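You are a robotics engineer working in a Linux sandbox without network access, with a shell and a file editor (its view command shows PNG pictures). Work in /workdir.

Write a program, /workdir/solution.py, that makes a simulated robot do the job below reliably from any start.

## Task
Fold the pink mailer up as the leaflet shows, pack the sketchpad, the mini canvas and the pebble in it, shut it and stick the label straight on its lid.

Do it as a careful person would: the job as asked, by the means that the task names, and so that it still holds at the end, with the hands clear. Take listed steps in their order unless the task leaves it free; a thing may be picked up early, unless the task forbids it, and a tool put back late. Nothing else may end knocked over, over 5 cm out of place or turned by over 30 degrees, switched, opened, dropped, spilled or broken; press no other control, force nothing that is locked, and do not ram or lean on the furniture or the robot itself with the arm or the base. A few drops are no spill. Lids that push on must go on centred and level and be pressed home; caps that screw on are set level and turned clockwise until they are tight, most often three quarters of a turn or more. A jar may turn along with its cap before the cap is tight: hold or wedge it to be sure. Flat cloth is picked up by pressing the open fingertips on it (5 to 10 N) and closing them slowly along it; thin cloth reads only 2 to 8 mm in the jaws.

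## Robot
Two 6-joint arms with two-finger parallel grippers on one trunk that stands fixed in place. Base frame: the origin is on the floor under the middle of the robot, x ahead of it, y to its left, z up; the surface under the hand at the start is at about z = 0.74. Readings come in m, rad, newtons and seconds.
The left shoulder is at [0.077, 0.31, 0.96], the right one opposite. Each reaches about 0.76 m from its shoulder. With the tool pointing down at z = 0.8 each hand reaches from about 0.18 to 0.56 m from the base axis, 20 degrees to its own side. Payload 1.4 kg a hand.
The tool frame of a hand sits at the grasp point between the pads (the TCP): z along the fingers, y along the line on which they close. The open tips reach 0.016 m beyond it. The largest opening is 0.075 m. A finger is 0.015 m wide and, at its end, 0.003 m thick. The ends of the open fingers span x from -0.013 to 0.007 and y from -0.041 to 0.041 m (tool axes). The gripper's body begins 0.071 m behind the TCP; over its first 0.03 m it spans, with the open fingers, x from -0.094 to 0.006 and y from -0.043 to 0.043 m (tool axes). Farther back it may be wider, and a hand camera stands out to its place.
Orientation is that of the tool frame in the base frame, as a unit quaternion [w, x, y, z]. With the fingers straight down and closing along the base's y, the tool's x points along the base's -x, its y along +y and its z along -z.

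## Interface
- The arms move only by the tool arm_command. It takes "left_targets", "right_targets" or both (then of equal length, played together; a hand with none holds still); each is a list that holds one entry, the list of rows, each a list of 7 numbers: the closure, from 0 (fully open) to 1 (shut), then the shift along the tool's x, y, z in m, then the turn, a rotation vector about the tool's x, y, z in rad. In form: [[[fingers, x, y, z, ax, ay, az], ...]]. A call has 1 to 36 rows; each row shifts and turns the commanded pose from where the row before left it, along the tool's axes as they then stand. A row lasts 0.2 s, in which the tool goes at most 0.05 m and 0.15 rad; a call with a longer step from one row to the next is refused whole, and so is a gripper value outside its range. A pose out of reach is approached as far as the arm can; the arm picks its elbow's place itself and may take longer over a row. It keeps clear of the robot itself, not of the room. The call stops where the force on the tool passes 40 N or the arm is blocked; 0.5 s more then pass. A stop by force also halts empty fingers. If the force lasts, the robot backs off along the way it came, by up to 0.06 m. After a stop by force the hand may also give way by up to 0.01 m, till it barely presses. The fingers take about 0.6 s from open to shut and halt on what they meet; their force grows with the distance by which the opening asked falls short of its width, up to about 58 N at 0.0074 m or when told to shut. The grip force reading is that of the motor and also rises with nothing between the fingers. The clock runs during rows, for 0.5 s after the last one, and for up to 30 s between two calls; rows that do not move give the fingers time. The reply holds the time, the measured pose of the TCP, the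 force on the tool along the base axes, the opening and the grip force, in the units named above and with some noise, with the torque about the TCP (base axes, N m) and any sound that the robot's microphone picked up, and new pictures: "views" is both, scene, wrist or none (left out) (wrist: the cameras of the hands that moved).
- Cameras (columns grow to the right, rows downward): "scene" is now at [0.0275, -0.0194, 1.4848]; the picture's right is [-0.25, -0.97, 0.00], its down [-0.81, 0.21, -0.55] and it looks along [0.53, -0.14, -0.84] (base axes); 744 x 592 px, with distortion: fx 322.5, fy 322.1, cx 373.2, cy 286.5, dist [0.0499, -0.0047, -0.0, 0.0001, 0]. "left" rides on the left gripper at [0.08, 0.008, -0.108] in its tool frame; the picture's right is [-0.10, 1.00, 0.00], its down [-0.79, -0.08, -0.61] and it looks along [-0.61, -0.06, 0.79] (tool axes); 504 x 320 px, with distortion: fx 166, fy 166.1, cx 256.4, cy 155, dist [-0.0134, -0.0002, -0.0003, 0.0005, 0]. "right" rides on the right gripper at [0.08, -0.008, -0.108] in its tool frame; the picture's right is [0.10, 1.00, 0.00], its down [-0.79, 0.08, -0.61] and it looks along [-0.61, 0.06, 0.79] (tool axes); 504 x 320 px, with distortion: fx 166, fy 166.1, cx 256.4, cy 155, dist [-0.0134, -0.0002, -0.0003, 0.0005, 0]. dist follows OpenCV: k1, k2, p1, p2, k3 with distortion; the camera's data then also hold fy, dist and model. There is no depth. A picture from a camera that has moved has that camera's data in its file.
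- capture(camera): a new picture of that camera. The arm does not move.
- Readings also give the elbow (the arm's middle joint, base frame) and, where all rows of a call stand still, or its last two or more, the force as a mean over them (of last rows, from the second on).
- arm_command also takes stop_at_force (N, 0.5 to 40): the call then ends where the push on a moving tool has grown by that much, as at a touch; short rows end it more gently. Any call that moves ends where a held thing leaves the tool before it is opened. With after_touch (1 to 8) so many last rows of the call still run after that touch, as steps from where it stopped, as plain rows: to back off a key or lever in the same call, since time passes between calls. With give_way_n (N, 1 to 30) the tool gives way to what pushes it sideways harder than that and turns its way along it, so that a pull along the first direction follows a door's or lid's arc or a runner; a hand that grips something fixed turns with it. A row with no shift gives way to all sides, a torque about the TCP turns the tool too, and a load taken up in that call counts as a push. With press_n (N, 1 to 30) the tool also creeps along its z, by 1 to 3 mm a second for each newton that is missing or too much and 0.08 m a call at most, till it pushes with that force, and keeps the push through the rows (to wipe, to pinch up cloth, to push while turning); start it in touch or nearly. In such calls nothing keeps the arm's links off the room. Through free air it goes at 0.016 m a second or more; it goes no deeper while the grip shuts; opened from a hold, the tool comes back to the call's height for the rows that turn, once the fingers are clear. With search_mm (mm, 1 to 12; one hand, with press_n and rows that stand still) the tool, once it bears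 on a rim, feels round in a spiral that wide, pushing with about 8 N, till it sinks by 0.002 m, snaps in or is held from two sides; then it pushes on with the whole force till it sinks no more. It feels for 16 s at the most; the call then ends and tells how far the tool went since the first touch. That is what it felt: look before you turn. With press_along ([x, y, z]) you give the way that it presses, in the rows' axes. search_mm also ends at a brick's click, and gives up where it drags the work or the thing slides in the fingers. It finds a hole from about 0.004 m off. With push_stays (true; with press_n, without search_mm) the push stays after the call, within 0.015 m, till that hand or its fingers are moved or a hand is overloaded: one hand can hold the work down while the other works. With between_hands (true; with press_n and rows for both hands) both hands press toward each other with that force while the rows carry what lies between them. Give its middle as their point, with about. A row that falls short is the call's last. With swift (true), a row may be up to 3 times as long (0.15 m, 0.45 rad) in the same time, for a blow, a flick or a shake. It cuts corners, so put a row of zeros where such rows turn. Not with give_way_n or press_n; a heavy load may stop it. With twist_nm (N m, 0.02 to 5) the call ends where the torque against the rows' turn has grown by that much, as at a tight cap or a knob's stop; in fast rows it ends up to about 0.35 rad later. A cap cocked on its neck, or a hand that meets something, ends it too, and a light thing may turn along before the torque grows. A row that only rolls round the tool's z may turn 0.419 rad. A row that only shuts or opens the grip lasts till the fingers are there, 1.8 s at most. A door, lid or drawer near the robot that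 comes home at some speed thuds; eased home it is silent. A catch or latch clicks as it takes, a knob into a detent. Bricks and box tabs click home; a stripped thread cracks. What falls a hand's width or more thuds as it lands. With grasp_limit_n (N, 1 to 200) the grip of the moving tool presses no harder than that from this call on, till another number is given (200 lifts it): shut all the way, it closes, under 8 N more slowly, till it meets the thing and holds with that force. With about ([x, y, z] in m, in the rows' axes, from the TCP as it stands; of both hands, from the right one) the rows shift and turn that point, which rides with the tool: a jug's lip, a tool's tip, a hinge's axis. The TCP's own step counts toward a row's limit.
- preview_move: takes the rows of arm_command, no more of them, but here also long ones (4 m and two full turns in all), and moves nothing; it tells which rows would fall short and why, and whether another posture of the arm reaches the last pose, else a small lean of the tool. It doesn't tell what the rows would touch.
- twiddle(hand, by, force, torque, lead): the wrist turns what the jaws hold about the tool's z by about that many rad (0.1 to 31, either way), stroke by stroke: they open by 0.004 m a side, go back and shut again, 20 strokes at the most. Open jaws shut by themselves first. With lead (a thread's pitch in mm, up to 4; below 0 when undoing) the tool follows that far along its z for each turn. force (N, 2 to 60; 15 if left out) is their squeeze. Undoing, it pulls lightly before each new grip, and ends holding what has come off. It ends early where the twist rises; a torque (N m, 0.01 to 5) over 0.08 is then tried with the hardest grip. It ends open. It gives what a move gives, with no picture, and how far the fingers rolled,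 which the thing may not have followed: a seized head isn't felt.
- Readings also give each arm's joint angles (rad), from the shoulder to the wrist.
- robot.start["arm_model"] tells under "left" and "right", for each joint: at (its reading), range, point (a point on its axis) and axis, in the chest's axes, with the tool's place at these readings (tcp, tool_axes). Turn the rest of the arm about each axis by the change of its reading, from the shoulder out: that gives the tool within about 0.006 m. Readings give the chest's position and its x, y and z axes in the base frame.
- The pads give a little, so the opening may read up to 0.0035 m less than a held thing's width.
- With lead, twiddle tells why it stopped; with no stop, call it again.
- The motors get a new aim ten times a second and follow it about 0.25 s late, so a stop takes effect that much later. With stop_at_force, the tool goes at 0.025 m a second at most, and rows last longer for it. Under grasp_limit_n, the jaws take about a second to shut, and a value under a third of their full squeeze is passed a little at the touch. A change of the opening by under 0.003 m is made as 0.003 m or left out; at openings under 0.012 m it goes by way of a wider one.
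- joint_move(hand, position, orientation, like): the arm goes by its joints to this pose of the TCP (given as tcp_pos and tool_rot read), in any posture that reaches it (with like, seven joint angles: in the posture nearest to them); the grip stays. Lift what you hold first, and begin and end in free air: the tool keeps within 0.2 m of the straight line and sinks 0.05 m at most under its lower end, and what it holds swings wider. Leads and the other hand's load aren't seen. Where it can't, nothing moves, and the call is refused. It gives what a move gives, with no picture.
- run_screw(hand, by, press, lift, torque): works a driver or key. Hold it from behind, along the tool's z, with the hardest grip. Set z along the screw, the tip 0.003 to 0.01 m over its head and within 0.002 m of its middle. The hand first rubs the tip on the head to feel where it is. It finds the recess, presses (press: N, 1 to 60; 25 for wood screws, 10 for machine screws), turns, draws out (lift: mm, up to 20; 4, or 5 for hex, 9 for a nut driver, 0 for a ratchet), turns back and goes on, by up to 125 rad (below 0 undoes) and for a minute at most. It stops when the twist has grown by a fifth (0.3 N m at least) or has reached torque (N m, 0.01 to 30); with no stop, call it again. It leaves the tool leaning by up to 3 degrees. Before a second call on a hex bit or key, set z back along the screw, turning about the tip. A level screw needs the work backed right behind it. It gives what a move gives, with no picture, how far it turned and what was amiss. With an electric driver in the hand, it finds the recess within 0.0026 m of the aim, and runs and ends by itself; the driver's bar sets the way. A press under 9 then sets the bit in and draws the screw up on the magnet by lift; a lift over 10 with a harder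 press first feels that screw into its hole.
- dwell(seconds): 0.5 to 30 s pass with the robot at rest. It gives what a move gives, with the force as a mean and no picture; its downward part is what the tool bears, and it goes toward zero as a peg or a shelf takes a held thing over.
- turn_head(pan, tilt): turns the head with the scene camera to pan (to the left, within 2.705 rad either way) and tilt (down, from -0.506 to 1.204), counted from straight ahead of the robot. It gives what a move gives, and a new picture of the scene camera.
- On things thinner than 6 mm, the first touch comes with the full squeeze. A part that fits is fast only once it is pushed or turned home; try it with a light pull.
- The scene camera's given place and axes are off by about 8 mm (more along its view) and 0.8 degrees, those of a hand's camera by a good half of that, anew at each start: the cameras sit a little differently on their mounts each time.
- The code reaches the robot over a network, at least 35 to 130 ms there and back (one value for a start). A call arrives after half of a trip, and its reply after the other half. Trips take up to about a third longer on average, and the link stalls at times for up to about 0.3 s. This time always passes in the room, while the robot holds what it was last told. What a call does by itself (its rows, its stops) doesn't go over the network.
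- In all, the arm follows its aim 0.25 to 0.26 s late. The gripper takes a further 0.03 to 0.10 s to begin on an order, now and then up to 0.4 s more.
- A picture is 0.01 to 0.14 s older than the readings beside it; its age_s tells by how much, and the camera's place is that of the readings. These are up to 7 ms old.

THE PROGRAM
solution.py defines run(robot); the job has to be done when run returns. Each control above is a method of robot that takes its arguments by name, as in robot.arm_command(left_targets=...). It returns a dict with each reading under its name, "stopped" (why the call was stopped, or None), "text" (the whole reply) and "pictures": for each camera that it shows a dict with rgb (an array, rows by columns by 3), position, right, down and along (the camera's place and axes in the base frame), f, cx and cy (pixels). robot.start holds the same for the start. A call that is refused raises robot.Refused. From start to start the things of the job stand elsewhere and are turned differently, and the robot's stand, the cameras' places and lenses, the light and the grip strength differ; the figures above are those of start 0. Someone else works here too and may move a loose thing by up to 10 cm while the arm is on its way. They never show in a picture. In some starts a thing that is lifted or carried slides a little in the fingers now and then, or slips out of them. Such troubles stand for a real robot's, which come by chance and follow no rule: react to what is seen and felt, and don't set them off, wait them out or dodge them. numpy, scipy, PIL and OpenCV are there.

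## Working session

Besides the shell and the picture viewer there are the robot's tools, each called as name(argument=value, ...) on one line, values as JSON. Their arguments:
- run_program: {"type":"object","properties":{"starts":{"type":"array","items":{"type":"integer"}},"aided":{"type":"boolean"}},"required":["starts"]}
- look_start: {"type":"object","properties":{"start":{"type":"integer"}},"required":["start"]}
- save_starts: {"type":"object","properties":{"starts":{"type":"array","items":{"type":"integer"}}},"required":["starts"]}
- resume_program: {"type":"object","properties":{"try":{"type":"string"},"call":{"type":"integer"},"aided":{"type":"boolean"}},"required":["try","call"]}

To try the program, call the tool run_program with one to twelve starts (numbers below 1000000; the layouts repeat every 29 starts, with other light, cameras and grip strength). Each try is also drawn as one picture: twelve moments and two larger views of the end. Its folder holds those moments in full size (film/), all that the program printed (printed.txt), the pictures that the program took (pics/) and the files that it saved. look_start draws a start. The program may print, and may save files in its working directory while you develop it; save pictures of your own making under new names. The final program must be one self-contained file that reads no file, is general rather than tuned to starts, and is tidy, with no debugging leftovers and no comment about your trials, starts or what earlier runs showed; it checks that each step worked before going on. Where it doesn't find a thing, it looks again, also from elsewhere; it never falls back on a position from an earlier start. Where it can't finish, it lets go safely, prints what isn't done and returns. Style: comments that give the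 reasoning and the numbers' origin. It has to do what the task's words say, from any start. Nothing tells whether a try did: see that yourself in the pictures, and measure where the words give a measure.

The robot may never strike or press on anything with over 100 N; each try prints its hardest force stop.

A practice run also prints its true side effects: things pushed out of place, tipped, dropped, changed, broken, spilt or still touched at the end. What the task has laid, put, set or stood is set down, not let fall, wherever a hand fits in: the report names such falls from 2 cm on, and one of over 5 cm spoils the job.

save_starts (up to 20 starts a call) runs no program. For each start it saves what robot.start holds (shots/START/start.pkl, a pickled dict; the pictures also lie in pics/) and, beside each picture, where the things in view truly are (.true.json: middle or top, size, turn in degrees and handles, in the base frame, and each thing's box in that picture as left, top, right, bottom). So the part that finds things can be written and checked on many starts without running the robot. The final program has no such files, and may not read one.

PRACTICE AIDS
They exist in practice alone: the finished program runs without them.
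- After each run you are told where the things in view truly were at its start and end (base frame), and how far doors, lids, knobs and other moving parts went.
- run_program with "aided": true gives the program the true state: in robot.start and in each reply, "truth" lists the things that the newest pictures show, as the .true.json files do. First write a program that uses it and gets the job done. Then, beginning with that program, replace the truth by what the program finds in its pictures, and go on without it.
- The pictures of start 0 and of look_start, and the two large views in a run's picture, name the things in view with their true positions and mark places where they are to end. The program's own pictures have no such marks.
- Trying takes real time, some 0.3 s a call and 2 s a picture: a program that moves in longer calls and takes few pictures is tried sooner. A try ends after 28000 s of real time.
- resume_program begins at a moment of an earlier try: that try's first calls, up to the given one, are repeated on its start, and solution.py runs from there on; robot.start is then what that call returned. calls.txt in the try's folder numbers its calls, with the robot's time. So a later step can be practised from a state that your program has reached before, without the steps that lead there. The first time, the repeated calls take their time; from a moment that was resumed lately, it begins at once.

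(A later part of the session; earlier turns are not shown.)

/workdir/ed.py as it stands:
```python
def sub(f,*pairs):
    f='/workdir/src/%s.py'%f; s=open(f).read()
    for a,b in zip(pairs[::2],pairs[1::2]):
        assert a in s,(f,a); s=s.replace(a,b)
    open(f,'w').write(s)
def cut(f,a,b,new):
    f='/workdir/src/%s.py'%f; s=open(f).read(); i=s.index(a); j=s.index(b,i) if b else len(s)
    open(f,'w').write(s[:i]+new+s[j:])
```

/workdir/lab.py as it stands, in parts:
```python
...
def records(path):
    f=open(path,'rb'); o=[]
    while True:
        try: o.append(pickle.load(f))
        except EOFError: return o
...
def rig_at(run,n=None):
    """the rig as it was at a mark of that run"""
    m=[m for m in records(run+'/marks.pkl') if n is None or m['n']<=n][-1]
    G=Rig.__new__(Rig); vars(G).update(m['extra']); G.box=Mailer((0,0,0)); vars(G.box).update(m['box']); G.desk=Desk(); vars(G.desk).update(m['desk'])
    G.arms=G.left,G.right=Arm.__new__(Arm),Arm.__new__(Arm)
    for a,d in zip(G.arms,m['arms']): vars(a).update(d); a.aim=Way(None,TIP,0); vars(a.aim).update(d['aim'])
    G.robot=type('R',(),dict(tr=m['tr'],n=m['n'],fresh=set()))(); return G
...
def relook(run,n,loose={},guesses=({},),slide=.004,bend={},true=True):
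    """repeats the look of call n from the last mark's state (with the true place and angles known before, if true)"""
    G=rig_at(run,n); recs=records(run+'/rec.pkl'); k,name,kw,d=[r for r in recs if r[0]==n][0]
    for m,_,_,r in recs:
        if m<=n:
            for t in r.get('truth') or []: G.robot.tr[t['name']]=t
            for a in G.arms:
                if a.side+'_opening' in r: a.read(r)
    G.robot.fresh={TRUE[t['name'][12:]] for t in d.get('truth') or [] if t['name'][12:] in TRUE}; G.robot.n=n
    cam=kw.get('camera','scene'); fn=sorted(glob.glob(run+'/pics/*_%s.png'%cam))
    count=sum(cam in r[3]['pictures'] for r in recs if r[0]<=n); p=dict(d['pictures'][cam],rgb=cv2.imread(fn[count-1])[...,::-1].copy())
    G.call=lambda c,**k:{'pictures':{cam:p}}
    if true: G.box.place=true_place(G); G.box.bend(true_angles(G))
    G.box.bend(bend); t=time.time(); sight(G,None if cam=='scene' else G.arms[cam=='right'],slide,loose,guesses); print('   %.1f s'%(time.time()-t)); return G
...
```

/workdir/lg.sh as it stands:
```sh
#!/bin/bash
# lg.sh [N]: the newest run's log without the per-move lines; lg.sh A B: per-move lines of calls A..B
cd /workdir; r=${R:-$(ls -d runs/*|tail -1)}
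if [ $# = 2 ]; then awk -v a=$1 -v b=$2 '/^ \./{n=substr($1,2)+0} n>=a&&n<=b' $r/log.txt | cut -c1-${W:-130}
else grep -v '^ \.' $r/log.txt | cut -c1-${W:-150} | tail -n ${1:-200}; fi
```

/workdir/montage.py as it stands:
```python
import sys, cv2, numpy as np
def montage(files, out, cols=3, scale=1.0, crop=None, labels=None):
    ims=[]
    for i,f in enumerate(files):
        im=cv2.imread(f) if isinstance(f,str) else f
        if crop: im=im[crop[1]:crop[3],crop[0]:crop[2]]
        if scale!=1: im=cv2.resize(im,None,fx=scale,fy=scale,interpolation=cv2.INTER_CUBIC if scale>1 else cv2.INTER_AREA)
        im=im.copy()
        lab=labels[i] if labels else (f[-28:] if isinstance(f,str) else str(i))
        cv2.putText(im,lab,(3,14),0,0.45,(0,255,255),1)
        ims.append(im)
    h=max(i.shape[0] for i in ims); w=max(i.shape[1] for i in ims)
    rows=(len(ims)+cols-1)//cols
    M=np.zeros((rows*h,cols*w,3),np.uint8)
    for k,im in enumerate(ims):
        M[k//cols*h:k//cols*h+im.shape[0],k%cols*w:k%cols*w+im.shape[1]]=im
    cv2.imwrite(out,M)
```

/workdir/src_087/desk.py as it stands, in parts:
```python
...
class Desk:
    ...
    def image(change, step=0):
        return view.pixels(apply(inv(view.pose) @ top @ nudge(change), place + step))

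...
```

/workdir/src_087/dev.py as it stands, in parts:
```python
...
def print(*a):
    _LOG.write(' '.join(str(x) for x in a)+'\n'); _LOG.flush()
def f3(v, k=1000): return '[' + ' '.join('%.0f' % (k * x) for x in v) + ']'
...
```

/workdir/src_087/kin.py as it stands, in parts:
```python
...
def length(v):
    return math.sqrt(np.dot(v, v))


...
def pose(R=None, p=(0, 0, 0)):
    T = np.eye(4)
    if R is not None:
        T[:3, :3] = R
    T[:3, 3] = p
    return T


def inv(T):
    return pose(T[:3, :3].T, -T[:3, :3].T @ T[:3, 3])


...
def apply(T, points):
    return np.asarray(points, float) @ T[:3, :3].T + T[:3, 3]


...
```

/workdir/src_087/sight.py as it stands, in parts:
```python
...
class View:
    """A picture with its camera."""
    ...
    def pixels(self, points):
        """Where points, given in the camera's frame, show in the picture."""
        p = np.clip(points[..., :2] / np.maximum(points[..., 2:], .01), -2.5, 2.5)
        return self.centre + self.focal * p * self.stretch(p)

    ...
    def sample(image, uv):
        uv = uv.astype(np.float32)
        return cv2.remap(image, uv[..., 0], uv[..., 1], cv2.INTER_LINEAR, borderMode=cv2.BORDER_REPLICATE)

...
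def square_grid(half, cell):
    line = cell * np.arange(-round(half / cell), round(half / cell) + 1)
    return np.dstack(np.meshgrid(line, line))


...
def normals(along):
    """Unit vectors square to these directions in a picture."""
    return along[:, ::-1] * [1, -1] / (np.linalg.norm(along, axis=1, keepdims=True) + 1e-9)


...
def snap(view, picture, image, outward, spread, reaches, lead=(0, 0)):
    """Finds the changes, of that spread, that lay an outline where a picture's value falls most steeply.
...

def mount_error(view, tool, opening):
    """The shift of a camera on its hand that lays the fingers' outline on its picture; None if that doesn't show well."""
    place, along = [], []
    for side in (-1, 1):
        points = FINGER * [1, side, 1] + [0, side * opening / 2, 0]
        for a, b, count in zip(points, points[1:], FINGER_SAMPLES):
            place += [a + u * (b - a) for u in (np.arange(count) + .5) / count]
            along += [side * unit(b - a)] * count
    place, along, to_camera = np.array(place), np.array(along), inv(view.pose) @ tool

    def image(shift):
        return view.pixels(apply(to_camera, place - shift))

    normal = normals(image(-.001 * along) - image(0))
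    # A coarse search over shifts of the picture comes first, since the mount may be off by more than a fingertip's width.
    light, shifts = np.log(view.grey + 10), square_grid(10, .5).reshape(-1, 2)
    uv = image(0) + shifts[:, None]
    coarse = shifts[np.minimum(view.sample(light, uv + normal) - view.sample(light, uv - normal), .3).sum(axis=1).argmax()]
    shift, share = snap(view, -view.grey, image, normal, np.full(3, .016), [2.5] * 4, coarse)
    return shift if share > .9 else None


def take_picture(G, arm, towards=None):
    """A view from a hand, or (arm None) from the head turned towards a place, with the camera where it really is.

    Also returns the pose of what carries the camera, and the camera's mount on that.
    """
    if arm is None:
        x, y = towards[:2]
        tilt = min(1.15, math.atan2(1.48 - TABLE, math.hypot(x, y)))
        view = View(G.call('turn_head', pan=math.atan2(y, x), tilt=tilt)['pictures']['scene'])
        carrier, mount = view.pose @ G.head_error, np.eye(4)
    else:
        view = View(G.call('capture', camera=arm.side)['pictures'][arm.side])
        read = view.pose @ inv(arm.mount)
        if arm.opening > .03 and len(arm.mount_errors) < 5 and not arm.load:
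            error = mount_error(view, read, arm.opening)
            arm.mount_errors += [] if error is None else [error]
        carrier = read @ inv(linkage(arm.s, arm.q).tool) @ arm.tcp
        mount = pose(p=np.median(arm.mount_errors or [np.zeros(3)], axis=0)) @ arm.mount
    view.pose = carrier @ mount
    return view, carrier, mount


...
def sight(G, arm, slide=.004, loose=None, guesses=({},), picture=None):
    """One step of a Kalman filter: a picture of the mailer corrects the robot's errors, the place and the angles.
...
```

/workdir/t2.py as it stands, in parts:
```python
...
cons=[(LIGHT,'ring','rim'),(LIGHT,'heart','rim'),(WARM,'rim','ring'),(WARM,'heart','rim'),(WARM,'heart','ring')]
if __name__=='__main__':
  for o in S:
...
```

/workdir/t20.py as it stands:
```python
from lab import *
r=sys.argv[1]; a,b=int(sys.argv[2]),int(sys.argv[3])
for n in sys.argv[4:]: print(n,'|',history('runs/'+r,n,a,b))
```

```bash
cd /workdir && cat lab.py | head -60; ls runs/087_start46/pics | head -30 | tr '\n' ' '
```

```text
"""offline helpers: pictures of runs with their truth"""
import glob,json,pickle,re,sys,time,os
_d=os.getcwd(); os.makedirs('/tmp/lab',exist_ok=True); os.chdir('/tmp/lab')
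exec(compile(''.join(open(f'/workdir/src/{f}.py').read() for f in 'kin model motion sight desk place fold pack shut label main dev'.split() if os.path.exists(f'/workdir/src/{f}.py')),'lab_src','exec'))
os.chdir(_d); print=builtins.print
from montage import montage
np.set_printoptions(precision=2,suppress=True,linewidth=150)
def records(path):
    f=open(path,'rb'); o=[]
    while True:
        try: o.append(pickle.load(f))
        except EOFError: return o
def pic(fn):
    c=json.load(open(fn.replace('.png','.json'))); c['rgb']=cv2.imread(fn)[...,::-1].copy(); return c
def truth(i):
    return {x['name']:x for c in ['scene','left','right'] for x in json.load(open(f'/workdir/shots/{i}/pics/000_{c}.true.json'))['things']}
def rig_at(run,n=None):
    """the rig as it was at a mark of that run"""
    m=[m for m in records(run+'/marks.pkl') if n is None or m['n']<=n][-1]
    G=Rig.__new__(Rig); vars(G).update(m['extra']); G.box=Mailer((0,0,0)); vars(G.box).update(m['box']); G.desk=Desk(); vars(G.desk).update(m['desk'])
    G.arms=G.left,G.right=Arm.__new__(Arm),Arm.__new__(Arm)
    for a,d in zip(G.arms,m['arms']): vars(a).update(d); a.aim=Way(None,TIP,0); vars(a.aim).update(d['aim'])
    G.robot=type('R',(),dict(tr=m['tr'],n=m['n'],fresh=set()))(); return G
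def dry_at(i,name,k=0):
    """the rig at a mark of a dry run"""
    n=[m['n'] for m in records(f'/workdir/dry/{i}/marks.pkl') if m['name'] and name in m['name']][k]
    return rig_at(f'/workdir/dry/{i}',n)
def area(G,work,xs,ys,yaws,clear=False):
    """a map of ease (0-9) or of the first letter of what is in the way"""
    code={'out of reach':'r','a joint ends':'j','the wrist is singular':'w','the trunk':'t','the other arm':'a','the table':'T','other things':'o','the mailer':'m','the card meets things':'c',"the table's edge":'e'}
    if clear: G.desk.clouds={}; G.desk.put('x',[(2,2,2)]); G.desk.outline=np.float32([[0,-1],[0,1],[1,1],[1,-1]])
    for a in G.arms: a.let_go=a.hold=None
    def at(G,p):
        for a in G.arms: G.park(a)
        G.box.place=np.array(p,float); weigh_place(G,G.box.frame); work(G)
    print('yaw '+' '.join(('x=%.2f'%x).ljust(len(ys)) for x in xs),'y',ys[0],ys[-1])
    for yaw in yaws:
        row=[]
        for x in xs:
            s=''
            for y in ys:
                e=G.ease_of(at,(x,y,yaw)); s+=str(min(9,int(e*10))) if e>0 else code.get(G.why,'?')
            row.append(s.ljust(6))
        print('%4d'%yaw,*row)
def history(run,name,a=0,b=9999):
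    """true angle of a panel whenever it changed"""
    o=[];last=None
    for n,_,_,d in records(run+'/rec.pkl'):
        for t in d.get('truth') or []:
            if t['name']=='pink mailer '+name and a<=n<=b and (last is None or abs(t['now']-last)>1.5): last=t['now']; o.append('%d:%.0f'%(n,last))
    return ' '.join(o)
def text(run,n): return ' | '.join(l for l in [r for r in records(run+'/rec.pkl') if r[0]==n][0][3]['text'].split('\n') if not l.startswith(('t:','left_','right_','chest','head')))
def relook(run,n,loose={},guesses=({},),slide=.004,bend={},true=True):
    """repeats the look of call n from the last mark's state (with the true place and angles known before, if true)"""
    G=rig_at(run,n); recs=records(run+'/rec.pkl'); k,name,kw,d=[r for r in recs if r[0]==n][0]
    for m,_,_,r in recs:
        if m<=n:
            for t in r.get('truth') or []: G.robot.tr[t['name']]=t
            for a in G.arms:
                if a.side+'_opening' in r: a.read(r)
000_left.json 000_left.png 000_right.json 000_right.png 000_scene.json 000_scene.png 006_scene.json 006_scene.png 010_left.json 010_left.png 014_right.json 014_right.png 017_scene.json 017_scene.png 020_right.json 020_right.png 028_right.json 028_right.png 031_right.json 031_right.png 039_right.json 039_right.png 041_right.json 041_right.png 054_right.json 054_right.png 056_right.json 056_right.png 059_right.json 059_right.png 
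```

```bash
cd /workdir && cat > t21.py <<'E'
from lab import *
import lab
src=open('src/sight.py').read(); i=src.index('def mount_error'); j=src.index('def take_picture')
exec(src[i:j].replace('return shift if share > .9 else None','return shift,share'))
def shots(run,side,N):
    recs=records(run+'/rec.pkl'); G=rig_at(run); arm=G.arms[side=='right']
    fs=sorted(glob.glob(run+'/pics/*_%s.png'%side))
    ds=[d for n,c,k,d in recs if side in d['pictures']]
    op=None;out=[]
    for n,c,k,d in recs:
        op=d.get(side+'_opening',op)
        if side in d['pictures']: out.append((n,op,d['pictures'][side]))
    for (n,op,p),f in list(zip(out,fs))[:N]:
        if op>.03:
            v=View(dict(p,rgb=cv2.imread(f)[...,::-1].copy())); yield n,op,v,v.pose@inv(arm.mount),f
if __name__=='__main__':
  for n,op,v,read,f in shots('runs/'+sys.argv[1],sys.argv[2],int(sys.argv[3])):
    s,sh=mount_error(v,read,op); print(n,f[-13:-10],'%.0f'%(op*1000),f3(s),'%.2f'%sh,end=' | ')
E
python3 t21.py 087_start46 right 22; echo; python3 t21.py 087_start46 left 5; echo; python3 t21.py 087_start39 right 10; python3 - <<'E'
import cv2
im=cv2.imread('/workdir/runs/087_start46/pics/020_right.png')[90:230,130:370]; im2=cv2.imread('/workdir/runs/087_start46/pics/031_right.png')[90:230,130:370]
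import numpy as np
cv2.imwrite('/tmp/a.png',cv2.resize(np.hstack([im,im2]),None,fx=3,fy=3,interpolation=cv2.INTER_CUBIC))
E
```

```text
0 000 75 [-1 4 4] 0.58 | 11 014 75 [-1 -1 2] 0.58 | 15 020 75 [-0 -1 1] 0.56 | 21 028 74 [-0 -1 1] 0.56 | 23 031 74 [-1 4 4] 0.52 | 29 039 75 [-1 4 3] 0.56 | 31 041 75 [-0 -1 2] 0.56 | 42 056 75 [-0 -1 1] 0.56 | 44 059 75 [-1 4 4] 0.60 | 64 085 75 [-1 4 3] 0.52 | 66 087 50 [-2 1 5] 0.54 | 71 093 50 [-2 0 4] 0.56 | 73 095 74 [0 -1 1] 0.58 | 84 108 75 [-0 -1 1] 0.62 | 86 110 75 [-0 -1 1] 0.56 | 97 123 75 [-0 -1 1] 0.56 | 99 126 75 [-0 4 2] 0.54 | 
0 /00 75 [3 -1 -0] 0.83 | 8 /01 75 [2 -1 -1] 0.92 | 
0 000 75 [4 6 -1] 0.56 | 11 014 75 [-0 4 6] 0.96 | 15 020 75 [-0 4 6] 0.96 | 29 040 75 [0 4 6] 0.96 | 31 043 50 [0 4 6] 0.96 | 36 049 50 [0 4 6] 0.96 | 38 052 75 [-0 4 6] 0.96 | 44 059 75 [-0 4 6] 0.98 | 46 062 75 [-0 4 6] 0.94 | 
```

View /tmp/a.png

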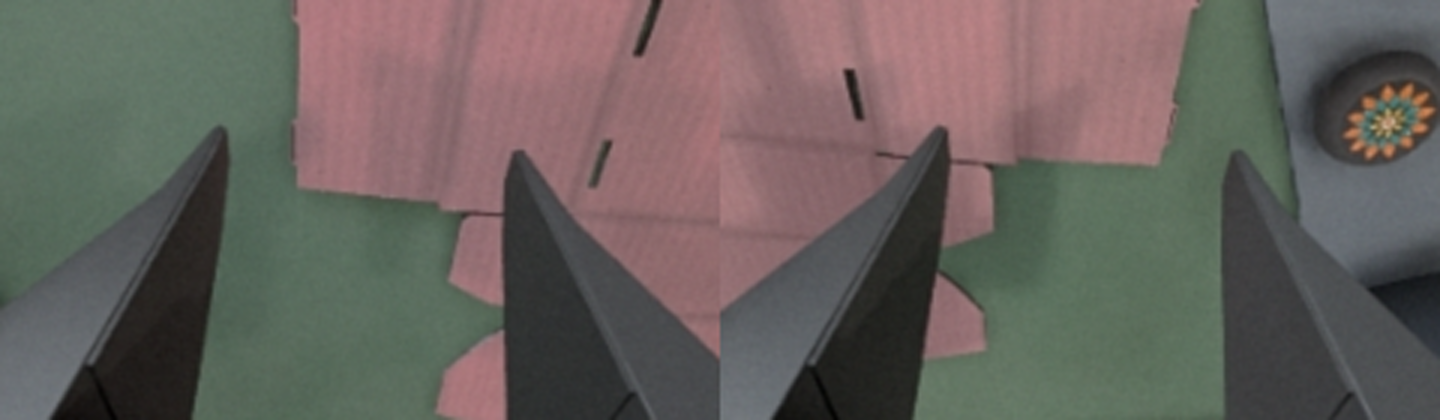

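```bash
cd /workdir && cat > e.py <<'E'
from ed import *
cut('sight',"""    def image(shift):
        return view.pixels(apply(to_camera, place - shift))
""","""def take_picture""","""    def image(shift):
        return view.pixels(apply(to_camera, place - shift))

    def contrast(shift):
        uv = image(shift) + slides[:, None]
        return np.minimum(view.sample(light, uv + normal) - view.sample(light, uv - normal), .3).sum(axis=1)

    # A coarse search along the view and across the picture comes first, since the mount may be off by a fingertip's width.
    normal, light, slides = normals(image(-.001 * along) - image(0)), np.log(view.grey + 10), square_grid(10, .5).reshape(-1, 2)
    coarse = max((depth * to_camera[2, :3] for depth in np.linspace(-.016, .016, 9)), key=lambda shift: contrast(shift).max())
    shift, share = snap(view, -view.grey, lambda shift: image(coarse + shift), normal, np.full(3, .016), [2.5] * 4,
                        slides[contrast(coarse).argmax()])
    return coarse + shift if share > .9 else None


""")
E
python3 e.py; sed -i "s/'return shift if share > .9 else None','return shift,share'/'return coarse + shift if share > .9 else None','return coarse+shift,share'/" t21.py; python3 t21.py 087_start46 right 12; echo; python3 t21.py 087_start46 left 5; echo; cat > t22.py <<'E'
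from t21 import *
for r in sorted(glob.glob('runs/08[267]_start*')):
    o=[]
    for side in ('left','right'):
        G=rig_at(r); old=np.median(G.arms[side=='right'].mount_errors or [np.zeros(3)],0)
        R=[mount_error(v,read,op) for n,op,v,read,f in shots(r,side,5)]
        good=[s for s,sh in R if sh>.9]
        o.append(side[0]+' '+''.join('+' if sh>.9 else '-' for s,sh in R)+(' %.1f'%(1000*max(length(s-old) for s in good)) if good else ''))
    print(r[5:8]+r[-3:],*o,end=' | ')
E
python3 t22.py
```

```text
0 000 75 [-5 2 11] 0.96 | 11 014 75 [-5 2 10] 0.96 | 15 020 75 [-5 2 11] 0.98 | 21 028 74 [-5 2 10] 0.98 | 23 031 74 [-5 2 10] 0.96 | 29 039 75 [-5 2 10] 0.90 | 31 041 75 [-5 2 11] 0.98 | 42 056 75 [-5 2 10] 0.98 | 44 059 75 [-5 2 11] 0.96 | 64 085 75 [-5 2 11] 0.96 | 
0 /00 75 [3 -1 -0] 0.83 | 8 /01 75 [2 -1 -1] 0.92 | 
082t29 l ++-++ 1.0 r ++++- 0.7 | 082t31 l ++-++ 1.1 r +++++ 0.2 | 082t32 l +-+-- 0.9 r -+++- 0.3 | 082t33 l ++-++ 1.9 r +++++ 0.3 | 082t34 l -++++ 0.7 r +++++ 0.1 | 082t35 l ++++- 0.4 r +++++ 0.1 | 082t36 l +---+ 0.6 r +++-+ 0.1 | 082t37 l -+++- 0.1 r +++++ 0.2 | 082t38 l +++++ 0.7 r +++++ 0.2 | 082t43 l ++--+ 0.5 r +++++ 0.1 | 082t44 l -++++ 0.9 r +++++ 0.1 | 082t45 l +++-+ 0.5 r +++++ 0.1 | 086t30 l +++++ 0.7 r +++++ 0.2 | 086t39 l ++-+- 0.9 r ++++ 0.3 | 086t40 l +++++ 0.8 r +++++ 0.2 | 086t41 l ++-++ 0.5 r +--+- 0.1 | 086t42 l ++--+ 1.0 r +++++ 0.1 | 086t46 l -+-++ 1.4 r +++++ 0.5 | 086t47 l ----- r ----- | 086t48 l +++++ 1.2 r +++++ 0.1 | 086t60 l ++++- 0.8 r +++++ 0.2 | 086t62 l +---+ 1.1 r -++++ 0.1 | 086t64 l +++-- 0.7 r -++++ 0.2 | 086t73 l +++++ 0.9 r +++++ 0.2 | 087t30 l +++-+ 1.1 r +++++ 0.2 | 087t39 l ++++- 0.5 r ++++ 0.5 | 087t42 l +++-+ 1.4 r +++++ 0.1 | 087t46 l -+ 0.0 r +++++ 12.0 | 087t48 l +++++ 1.2 r +++++ 0.3 | 087t58 l +++++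 1.2 r ++++- 0.2 | 087t60 l ++++- 0.7 r +++++ 0.1 | 087t61 l +++++ 1.2 r +++++ 0.3 | 087t62 l +--++ 1.0 r -++++ 0.2 | 087t63 l +++-+ 0.6 r +++++ 0.1 | 087t65 l +++++ 1.1 r +++++ 0.1 | 087t73 l +++++ 0.8 r +++++ 0.2 | 
```

```bash
cd /workdir && python3 t21.py 086_start47 right 10; echo; python3 t21.py 086_start47 left 12; echo; cat > t23.py <<'E'
from t21 import *
import collections
B=collections.defaultdict(list)
for r in sorted(glob.glob('runs/08[267]_start*')):
    if r.endswith('087_start46'): continue
    for side in ('left','right'):
        G=rig_at(r); old=np.median(G.arms[side=='right'].mount_errors or [np.zeros(3)],0)
        for n,op,v,read,f in shots(r,side,8):
            s,sh=mount_error(v,read,op); B[int(sh*20)/20].append(length(s-old)*1000)
for k in sorted(B): print(k,len(B[k]),np.round(np.percentile(B[k],[50,90,100]),1))
E
python3 t23.py
```

```text
0 000 75 [10 3 5] 0.48 | 10 013 75 [10 3 5] 0.44 | 14 019 75 [4 3 0] 0.71 | 20 027 75 [10 3 4] 0.42 | 22 030 75 [5 3 0] 0.73 | 28 038 75 [4 3 1] 0.77 | 30 040 75 [4 3 1] 0.81 | 36 048 75 [4 3 1] 0.81 | 38 050 75 [4 3 1] 0.85 | 44 058 75 [5 3 1] 0.77 | 
0 /00 75 [1 0 8] 0.54 | 7 /00 75 [1 0 8] 0.50 | 131 /16 36 [17 5 -11] 0.33 | 134 /16 36 [7 1 4] 0.38 | 139 /17 44 [-5 0 3] 0.50 | 146 /18 40 [-5 0 3] 0.69 | 214 /25 32 [-5 0 2] 0.87 | 236 /27 40 [-5 0 1] 0.85 | 255 /29 40 [-6 -0 4] 0.81 | 
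0.3 2 [21.4 25.1 26.1]
0.35 1 [12.3 12.3 12.3]
0.4 2 [6.6 6.8 6.8]
0.45 1 [7. 7. 7.]
0.5 4 [8.2 9.2 9.6]
0.55 3 [15.  20.1 21.3]
0.6 1 [3.8 3.8 3.8]
0.65 4 [1.4 1.7 1.8]
0.7 6 [0.7 1.3 1.5]
0.75 7 [0.6 1.3 1.5]
0.8 25 [0.4 1.3 1.5]
0.85 22 [0.3 0.6 1.2]
0.9 70 [0.3 0.9 1.4]
0.95 184 [0.2 0.8 1.3]
1.0 160 [0.1 0.6 2.1]
```

```bash
cd /workdir && python3 - <<'E'
import cv2,glob
import numpy as np
fs=sorted(glob.glob('/workdir/runs/086_start47/pics/*_left.png'))[:3]
cv2.imwrite('/tmp/a.png',cv2.resize(np.hstack([cv2.imread(f)[80:220,150:360] for f in fs]),None,fx=2.4,fy=2.4,interpolation=cv2.INTER_CUBIC))
E
grep -n "def overview" -A22 src/desk.py;  grep -n "def survey" -A50 src/desk.py
```

```text
222:def overview(G, arm, x, y, lean):
223-    G.jump(arm, way(pose(p=[x, y, TABLE]), [0, 0, .19], (-1, 0, 0), (0, lean), wait=1))
224-    sight(G, arm, .001)
225-
226-
227-def find_mailer(G, turn):
228-    """Finds the mailer with the head camera, the arms aside; if it doesn't show, the head looks elsewhere."""
229-    for arm in G.arms:
230-        G.park(arm)
231-    if FAKE: return fake_survey(G)  #dev
232-    for towards in (G.box.place, (.45, -.35), (.45, .05), (.3, -.15)):
233-        picture = take_picture(G, None, towards)
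234-        if sight(G, None, .001, G.box.loose, locate(G, picture[0], turn)[:6], picture):
235-            return
236-    raise Trouble('the mailer is not to be seen')
237-
238-
239-def survey(G):
240-    """Finds the mailer, shows it to both hands, which ties their cameras to the head's, and charts the table."""
241-    find_mailer(G, 180)
242-    x, y, _ = G.box.place
243-    for arm in G.arms:
244-        G.do(overview, [(arm, x - dx, y - arm.s * dy, lean * -arm.s) for dy in (.05, .15, .25, .35) for dx in (0, .06)
239:def survey(G):
240-    """Finds the mailer, shows it to both hands, which ties their cameras to the head's, and charts the table."""
241-    find_mailer(G, 180)
242-    x, y, _ = G.box.place
243-    for arm in G.arms:
244-        G.do(overview, [(arm, x - dx, y - arm.s * dy, lean * -arm.s) for dy in (.05, .15, .25, .35) for dx in (0, .06)
245-                        for lean in (0, 25)])
246-    G.park(G.right)
247-    if FAKE: return  #dev
248-    for towards in ((.5, -.05), (.45, .2), (.35, 0)):
249-        view, *_ = take_picture(G, None, towards)
250-        if all(find_on_table(G, view, name) for name in KINDS):
251-            G.desk.board = G.desk.things['label'] @ pose(p=[0, -.069, 0])
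252-            return chart_table(G, view)
253-    raise Trouble('the label and the three things are not all to be seen')
```

View /tmp/a.png

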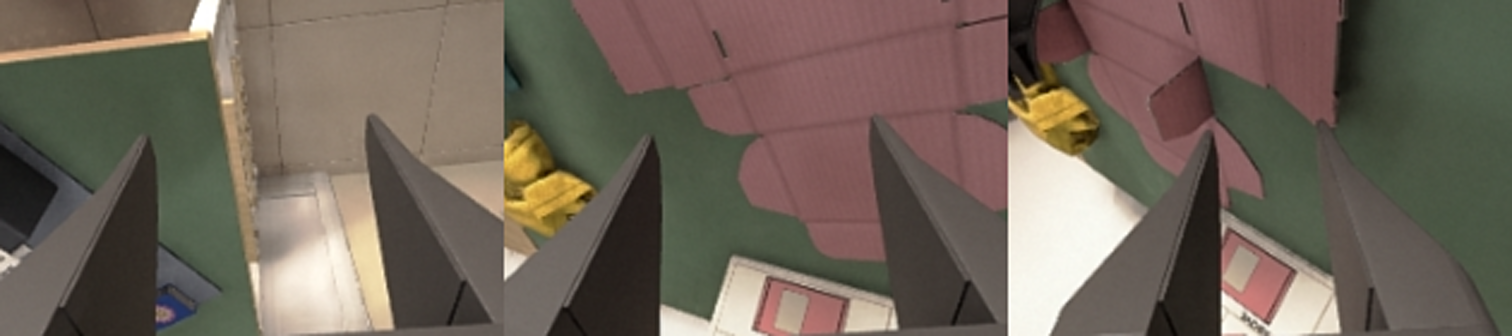

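```bash
cd /workdir && cat > e.py <<'E'
from ed import *
sub('sight',"""    normal, light, slides = normals(image(-.001 * along) - image(0)), np.log(view.grey + 10), square_grid(10, .5).reshape(-1, 2)
""","""    normal, light, slides = normals(image(-.001 * along) - image(0)), np.log(backdrop + 10), square_grid(10, .5).reshape(-1, 2)
""","snap(view, -view.grey, lambda","snap(view, -backdrop, lambda","""    place, along, to_camera = np.array(place), np.array(along), inv(view.pose) @ tool
""","""    place, along, to_camera = np.array(place), np.array(along), inv(view.pose) @ tool
    # The fingers are dark grey; what lies behind them is lighter, or else green or pink.
    backdrop = view.grey + 1.5 * abs(view.rgb[..., 0] - view.rgb[..., 1])
""")
E
python3 e.py; grep -n "class View" -A22 src/sight.py; python3 t23.py;  python3 t22.py
```

```text
8:class View:
9-    """A picture with its camera."""
10-
11-    def __init__(self, picture):
12-        self.pose = pose(axes(picture['along'], picture['right']), picture['position'])
13-        self.focal = np.array([picture['f'], picture.get('fy', picture['f'])])
14-        self.centre = np.array([picture['cx'], picture['cy']])
15-        self.distortion = picture.get('dist', (0, 0))
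16-        self.rgb = cv2.GaussianBlur(np.asarray(picture['rgb'], np.float32), (0, 0), .8)
17-        self.grey = self.rgb.mean(axis=2)
18-        self.magenta = self.rgb[..., 0] + self.rgb[..., 2] - 2 * self.rgb[..., 1]
19-        self.hue = self.magenta / (3 * self.grey + 20)
20-
21-    def stretch(self, p):
22-        r = (p * p).sum(axis=-1, keepdims=True)
23-        return 1 + self.distortion[0] * r + self.distortion[1] * r * r
24-
25-    def pixels(self, points):
26-        """Where points, given in the camera's frame, show in the picture."""
27-        p = np.clip(points[..., :2] / np.maximum(points[..., 2:], .01), -2.5, 2.5)
28-        return self.centre + self.focal * p * self.stretch(p)
29-
30-    def rays(self, uv):
0.4 1 [12.2 12.2 12.2]
0.45 2 [7.3 7.8 7.9]
0.5 6 [10.3 13.5 15.4]
0.55 5 [ 6.5 19.5 20. ]
0.6 1 [0.9 0.9 0.9]
0.65 5 [0.8 2.1 2.9]
0.7 5 [0.5 1.6 2.3]
0.75 26 [0.9 1.4 1.5]
0.8 30 [0.7 1.3 1.8]
0.85 38 [0.6 1.1 1.8]
0.9 128 [0.5 0.9 1.7]
0.95 153 [0.4 0.9 1.8]
1.0 92 [0.3 0.9 2.5]
082t29 l +--++ 1.0 r -+++- 0.4 | 082t31 l +++++ 1.1 r +++++ 0.1 | 082t32 l ++++- 0.5 r +-++- 0.6 | 082t33 l ++-++ 1.7 r +++++ 0.5 | 082t34 l +++++ 0.6 r +++++ 0.6 | 082t35 l -+--- 0.6 r +---+ 0.8 | 082t36 l +---+ 0.6 r ----- | 082t37 l ++++- 0.2 r +-+++ 0.5 | 082t38 l +-+-+ 1.2 r +++-- 0.8 | 082t43 l ++--+ 0.7 r +++++ 0.4 | 082t44 l -++++ 0.9 r +++-- 0.2 | 082t45 l +++-+ 0.5 r ++++- 0.9 | 086t30 l +++++ 0.9 r +++++ 0.2 | 086t39 l ++-+- 0.8 r -+-- 0.2 | 086t40 l --+-+ 0.5 r --+++ 1.0 | 086t41 l ++-++ 0.5 r --++- 0.5 | 086t42 l ++-++ 0.9 r +++++ 0.8 | 086t46 l ++-++ 1.2 r +++++ 0.5 | 086t47 l ----- r ----- | 086t48 l +-++- 1.1 r ++++- 0.9 | 086t60 l ++++- 0.9 r +-+++ 0.4 | 086t62 l +-+++ 1.2 r +++++ 0.4 | 086t64 l ++++- 0.5 r -++++ 0.3 | 086t73 l +++++ 0.9 r +++++ 0.4 | 087t30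 l +++++ 1.4 r +++++ 0.2 | 087t39 l ++-+- 0.6 r -+-- 0.5 | 087t42 l +++++ 1.3 r +++++ 0.8 | 087t46 l +- 0.3 r +++++ 11.9 | 087t48 l +-+++ 1.1 r +++++ 1.0 | 087t58 l +++++ 0.8 r ++++- 0.4 | 087t60 l +-++- 0.8 r +++++ 0.4 | 087t61 l ++++- 1.8 r ++++- 0.7 | 087t62 l +-+++ 1.1 r +++++ 0.5 | 087t63 l +++-+ 0.9 r +++++ 0.5 | 087t65 l +++++ 0.9 r -++++ 0.8 | 087t73 l +++++ 0.8 r +++++ 0.1 | 
```

```bash
cd /workdir && cat > e.py <<'E'
from ed import *
sub('sight',"np.log(backdrop + 10)","np.log(view.grey + 10)","snap(view, -backdrop, lambda","snap(view, -view.grey, lambda","""    # The fingers are dark grey; what lies behind them is lighter, or else green or pink.
    backdrop = view.grey + 1.5 * abs(view.rgb[..., 0] - view.rgb[..., 1])
""","","if share > .9 else None\n\n\ndef take_picture","if share > .7 else None\n\n\ndef take_picture","len(arm.mount_errors) < 5","len(arm.mount_errors) < 7")
E
python3 e.py; sed -i "s/share > .9 else None','return c/share > .7 else None','return c/" t21.py; R=runs/087_start61 W=140 ./lg.sh 246 300 | grep -v "^ \.[0-9]* l"; grep "^look\|^==" runs/087_start61/log.txt | tail -14 | cut -c1-150
```

```text
 .248 r [199 -32 107] e [-1 -2 -3] [-0 0 0] F [1 0 -0] g45.2/0 
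look249 r  281/92 dm[2 -2 -1] d[-1 -1 -0] h[0 0 -0]0.2 Ro=38 Ri=22(22)
 .251 r [151 -31 48] e [0 -1 -2] [-0 0 -0] F [1 0 1] g36.3/0 
 .253 r [140 -31 38] e [-0 -2 -2] [-0 0 0] F [1 -1 -1] g36.3/0 
 .254 r [137 -32 40] e [-4 -3 -1] [-0 2 0] F [3 -2 5] g2.7/58 
 .256 r [151 -32 12] e [-4 -2 -3] [-1 3 -0] F [6 -5 15] g4.3/30 
bend Ri=28 Ro=5 Rt=87 dm[-2 2 -0] 
 .259 r [169 -30 126] e [1 -0 0] [0 0 -0] F [-0 1 0] g40.2/0 
look260 r  265/54 dm[2 -0 -1] d[-1 2 -1] h[0 0 0]0.1 Ro=17 Rt=50(48) Ri=12(13)
> roll_side R 1 -22 44 44 
 .262 r [174 -15 84] e [1 0 -1] [0 0 0] F [-0 -1 -0] g40.2/0 
look263 r  391/52 dm[1 -2 -1] d[-1 -1 -0] h[-0 0 0]0.1 front=87(87) back=89 lid=-1 Ro=16(17) Rt=47(43) Ri=11(13)
 .265 r [187 -13 45] e [0 0 0] [0 0 0] F [1 -1 1] g2.3/58 stops so far: 1, the hardest at 40 N stopped in row 4 (right hand): the force on t
locking the right side: stopped in row 4 (right hand): the force on the tool passed its limit at 40 N (the readings are from after the stop)
== looking round | call 265 t 598 real 1196 [425 -146 -90]
 .267 r [215 -32 81] e [-1 1 0] [-0 0 -0] F [1 0 0] g22.2/0 stops so far: 1, the hardest at 40 N
 .271 r [249 -48 121] e [4 2 4] [1 -0 -0] F [0 1 -1] g42.1/0 stops so far: 1, the hardest at 40 N
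 .276 r [347 -197 233] e [4 0 3] [1 -0 -0] F [0 -1 0] g42.1/0 stops so far: 1, the hardest at 40 N
look278 s  302/38 dm[1 1 -1] d[-0 4 -0] h[1 -1 0]0.1 Ro=14(14) Rt=40(36) Ri=5(11)
> overview R 0.375 -0.261 -20 
 .279 r [120 -50 190] e [-0 0 -0] [-0 0 -0] F [-0 -1 0] g74.9/0 stops so far: 1, the hardest at 40 N
look280 r  320/31 dm[0 1 -1] d[-0 -1 0] h[0 0 -0]0.1 
look281 r  322/31 dm[0 1 -1] d[0 0 0] h[0 -0 -0]0.0 Ro=11(14) Rt=43(36) Ri=7(11)
== locking the right side | call 281 t 623 real 1235 [424 -141 -90]
> hold_there -25 (0.424 -0.141 -89.7) ease 0.96 the trunk 
 .282 r [347 -197 230] e [-1 -2 0] [-0 -0 -0] F [1 1 -0] g74.9/0 stops so far: 1, the hardest at 40 N
look284 l  249/52 dm[2 2 -1] d[2 2 -0] h[0 -1 -1]0.3 lid=-2(-1) Lw=-1(-0)
> roll_side R 1 -30 44 44 
 .288 r [172 -16 84] e [-1 -1 -1] [-0 0 0] F [-0 -0 0] g40.2/0 stops so far: 1, the hardest at 40 N
look289 r  296/54 dm[1 0 -0] d[-2 2 -0] h[-0 -0 0]0.1 front=87(87) back=90 lid=-2 Ro=13(14) Rt=42(36) Ri=6(11)
 .291 r [164 3 55] e [11 18 5] [4 -3 -1] F [0 2 -1] g2.0/58 stops so far: 1, the hardest at 40 N
 .295 r [80 -12 25] e [19 3 5] [1 -4 -1] F [8 -2 17] g33.5/6 stops so far: 1, the hardest at 40 N
 .297 r [81 -11 27] e [19 4 1] [1 -4 -2] F [5 1 1] g33.1/2 stops so far: 1, the hardest at 40 N
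 .299 r [121 -9 38] e [31 6 15] [1 -9 1] F [8 -5 16] g2.3/58 stops so far: 1, the hardest at 40 N
shut Ri=-3 Ro=0 Rt=102 dm[14 27 3] 
look307 r  302/64 dm[2 0 -0] d[7 17 1] h[1 0 1]0.2 Ro=21 Rt=52(58) Ri=13(8)
== locking the right side | call 307 t 663 real 1328 [431 -121 -89]
look313 r  290/75 dm[1 0 -1] d[-2 -4 -0] h[0 0 -0]0.1 front=87(87) back=90 lid=-2 Ro=21(21) Rt=53(58) Ri=14(8)
look337 r  228/71 dm[3 0 -0] d[1 -1 0] h[0 0 0]0.2 Ro=90(90) Rt=73(94) Ri=106(86)
== locking the right side | call 337 t 700 real 1413 [431 -126 -89]
look342 r  272/53 dm[2 0 -1] d[-0 -1 -0] h[-0 1 -0]0.0 front=88(89) back=90 lid=-2 Ro=90(90) Rt=73(94) Ri=106
look364 r  259/66 dm[2 1 -1] d[-0 -0 -0] h[0 0 0]0.2 Ro=90(90) Rt=73(94) Ri=106(86)
== locking the right side | call 364 t 726 real 1476 [430 -127 -90]
look369 r  259/50 dm[2 -0 -1] d[-0 -1 -0] h[-0 0 -0]0.1 front=88(89) back=91 lid=-2 Ro=90(90) Rt=73(94) Ri=106(86)
look391 r  257/69 dm[2 1 -1] d[-1 0 0] h[0 0 0]0.1 Ro=90(90) Rt=73(93) Ri=106(86)
== locking the right side | call 391 t 752 real 1543 [429 -128 -90]
look396 r  253/53 dm[2 0 -1] d[-0 -1 -0] h[-0 0 -0]0.0 front=88(89) back=91 lid=-3 Ro=90(90) Rt=73(93) Ri=106(86)
look418 r  258/69 dm[3 1 -1] d[-0 -0 0] h[0 0 0]0.2 Ro=90(90) Rt=73(94) Ri=106(86)
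== locking the right side | call 418 t 779 real 1593 [429 -129 -90]
```

```bash
cd /workdir && R=runs/087_start61 W=400 ./lg.sh 310 364 | sed 's/stops so far: 1, the hardest at 40 N//' | cut -c1-120; python3 t20.py 087_start61 307 364 "right wall top" "right inner wall" "right outer wall"; python3 - <<'E'
from lab import *
for n,c,k,d in records('runs/087_start61/rec.pkl'):
    if 'heard' in d.get('text',''): print(n,c,re.findall('heard.*',d['text']))
E
```

```text
 .311 r [165 -20 80] e [-8 -5 -5] [-2 2 1] F [1 0 1] g40.2/0 
look313 r  290/75 dm[1 0 -1] d[-2 -4 -0] h[0 0 -0]0.1 front=87(87) back=90 lid=-2 Ro=21(21) Rt=53(58) Ri=14(8)
 .315 r [154 -14 50] e [1 1 -0] [0 -0 -0] F [1 -0 -1] g0.0/44 
 .317 r [63 -26 12] e [2 -11 -7] [-2 -0 0] F [-0 1 3] g32.4/2 
 .319 r [62 -24 10] e [1 -9 -2] [-2 -0 0] F [0 -3 2] g32.4/1 
 .321 r [92 -23 9] e [2 -8 -0] [-2 -0 0] F [-1 -3 6] g8.6/43 
shut Ri=108 Ro=90 Rt=72 dm[-1 -1 1] 
 .324 r [91 -26 5] e [1 -11 1] [-3 -0 0] F [0 -4 26] g8.6/43 
 .326 r [92 -29 2] e [3 -14 2] [-3 -0 0] F [0 -5 28] g8.6/43 
 .328 r [91 -16 6] e [2 -1 5] [-0 -0 -0] F [1 -2 3] g21.5/0 
 .330 r [88 -13 86] e [-1 2 3] [0 0 -0] F [-1 1 0] g21.5/0 
 .332 r [85 -15 78] e [-0 -0 0] [-0 -0 -0] F [1 -2 0] g3.1/0 
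 .334 r [84 -15 93] e [-1 0 3] [0 0 0] F [0 1 -1] g3.1/0 
 .336 r [99 -15 120] e [0 0 2] [0 0 0] F [1 0 -0] g40.2/0 
look337 r  228/71 dm[3 0 -0] d[1 -1 0] h[0 0 0]0.2 Ro=90(90) Rt=73(94) Ri=106(86)
== locking the right side | call 337 t 700 real 1413 [431 -126 -89]
> hold_there -25 (0.431 -0.126 -89.5) 
 .339 l [-86 -31 43] e [-10 -0 -3] [-1 2 1] F [-1 1 6] g9.0/58 
> roll_side R 1 -30 44 44 
 .341 r [174 -14 85] e [1 1 -0] [0 -0 -0] F [-1 0 0] g40.2/0 
look342 r  272/53 dm[2 0 -1] d[-0 -1 -0] h[-0 1 -0]0.0 front=88(89) back=90 lid=-2 Ro=90(90) Rt=73(94) Ri=106
 .344 r [90 -18 17] e [0 -3 -1] [-0 0 -0] F [0 -0 0] g33.9/0 
 .346 r [61 -16 18] e [0 -1 -1] [-0 -0 -0] F [1 -2 -0] g33.9/0 
 .348 r [91 -17 15] e [2 -2 0] [-1 -0 -0] F [-1 -2 2] g8.6/58 
shut Rfe=90 Ri=86 Rt=95 dm[-2 -1 1] 
 .351 r [90 -21 7] e [-0 -6 -3] [-1 -0 0] F [-0 -1 17] g9.4/13 
 .353 r [90 -21 3] e [1 -6 1] [-1 -0 0] F [-1 -2 22] g9.4/5 
 .355 r [96 -17 6] e [6 -2 3] [-0 -1 -1] F [2 -3 8] g22.2/0 
 .357 r [90 -14 84] e [1 1 1] [0 0 -0] F [-0 -0 -2] g22.2/0 
 .359 r [87 -14 80] e [1 1 2] [0 0 -0] F [1 1 1] g2.7/0 
 .361 r [88 -14 92] e [3 1 2] [0 -0 -0] F [-0 -1 -1] g2.7/0 
 .363 r [99 -14 121] e [1 1 2] [0 -0 -0] F [0 -1 -0] g40.2/0 
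look364 r  259/66 dm[2 1 -1] d[-0 -0 -0] h[0 0 0]0.2 Ro=90(90) Rt=73(94) Ri=106(86)
== locking the right side | call 364 t 726 real 1476 [430 -127 -90]
> hold_there -25 (0.43 -0.127 -89.7) 
right wall top | 307:58 317:99 321:72 328:80 334:95
right inner wall | 307:8 317:58 321:108 328:100 334:86
right outer wall | 311:21 315:42 317:90
218 arm_command ['heard: click, click']
```

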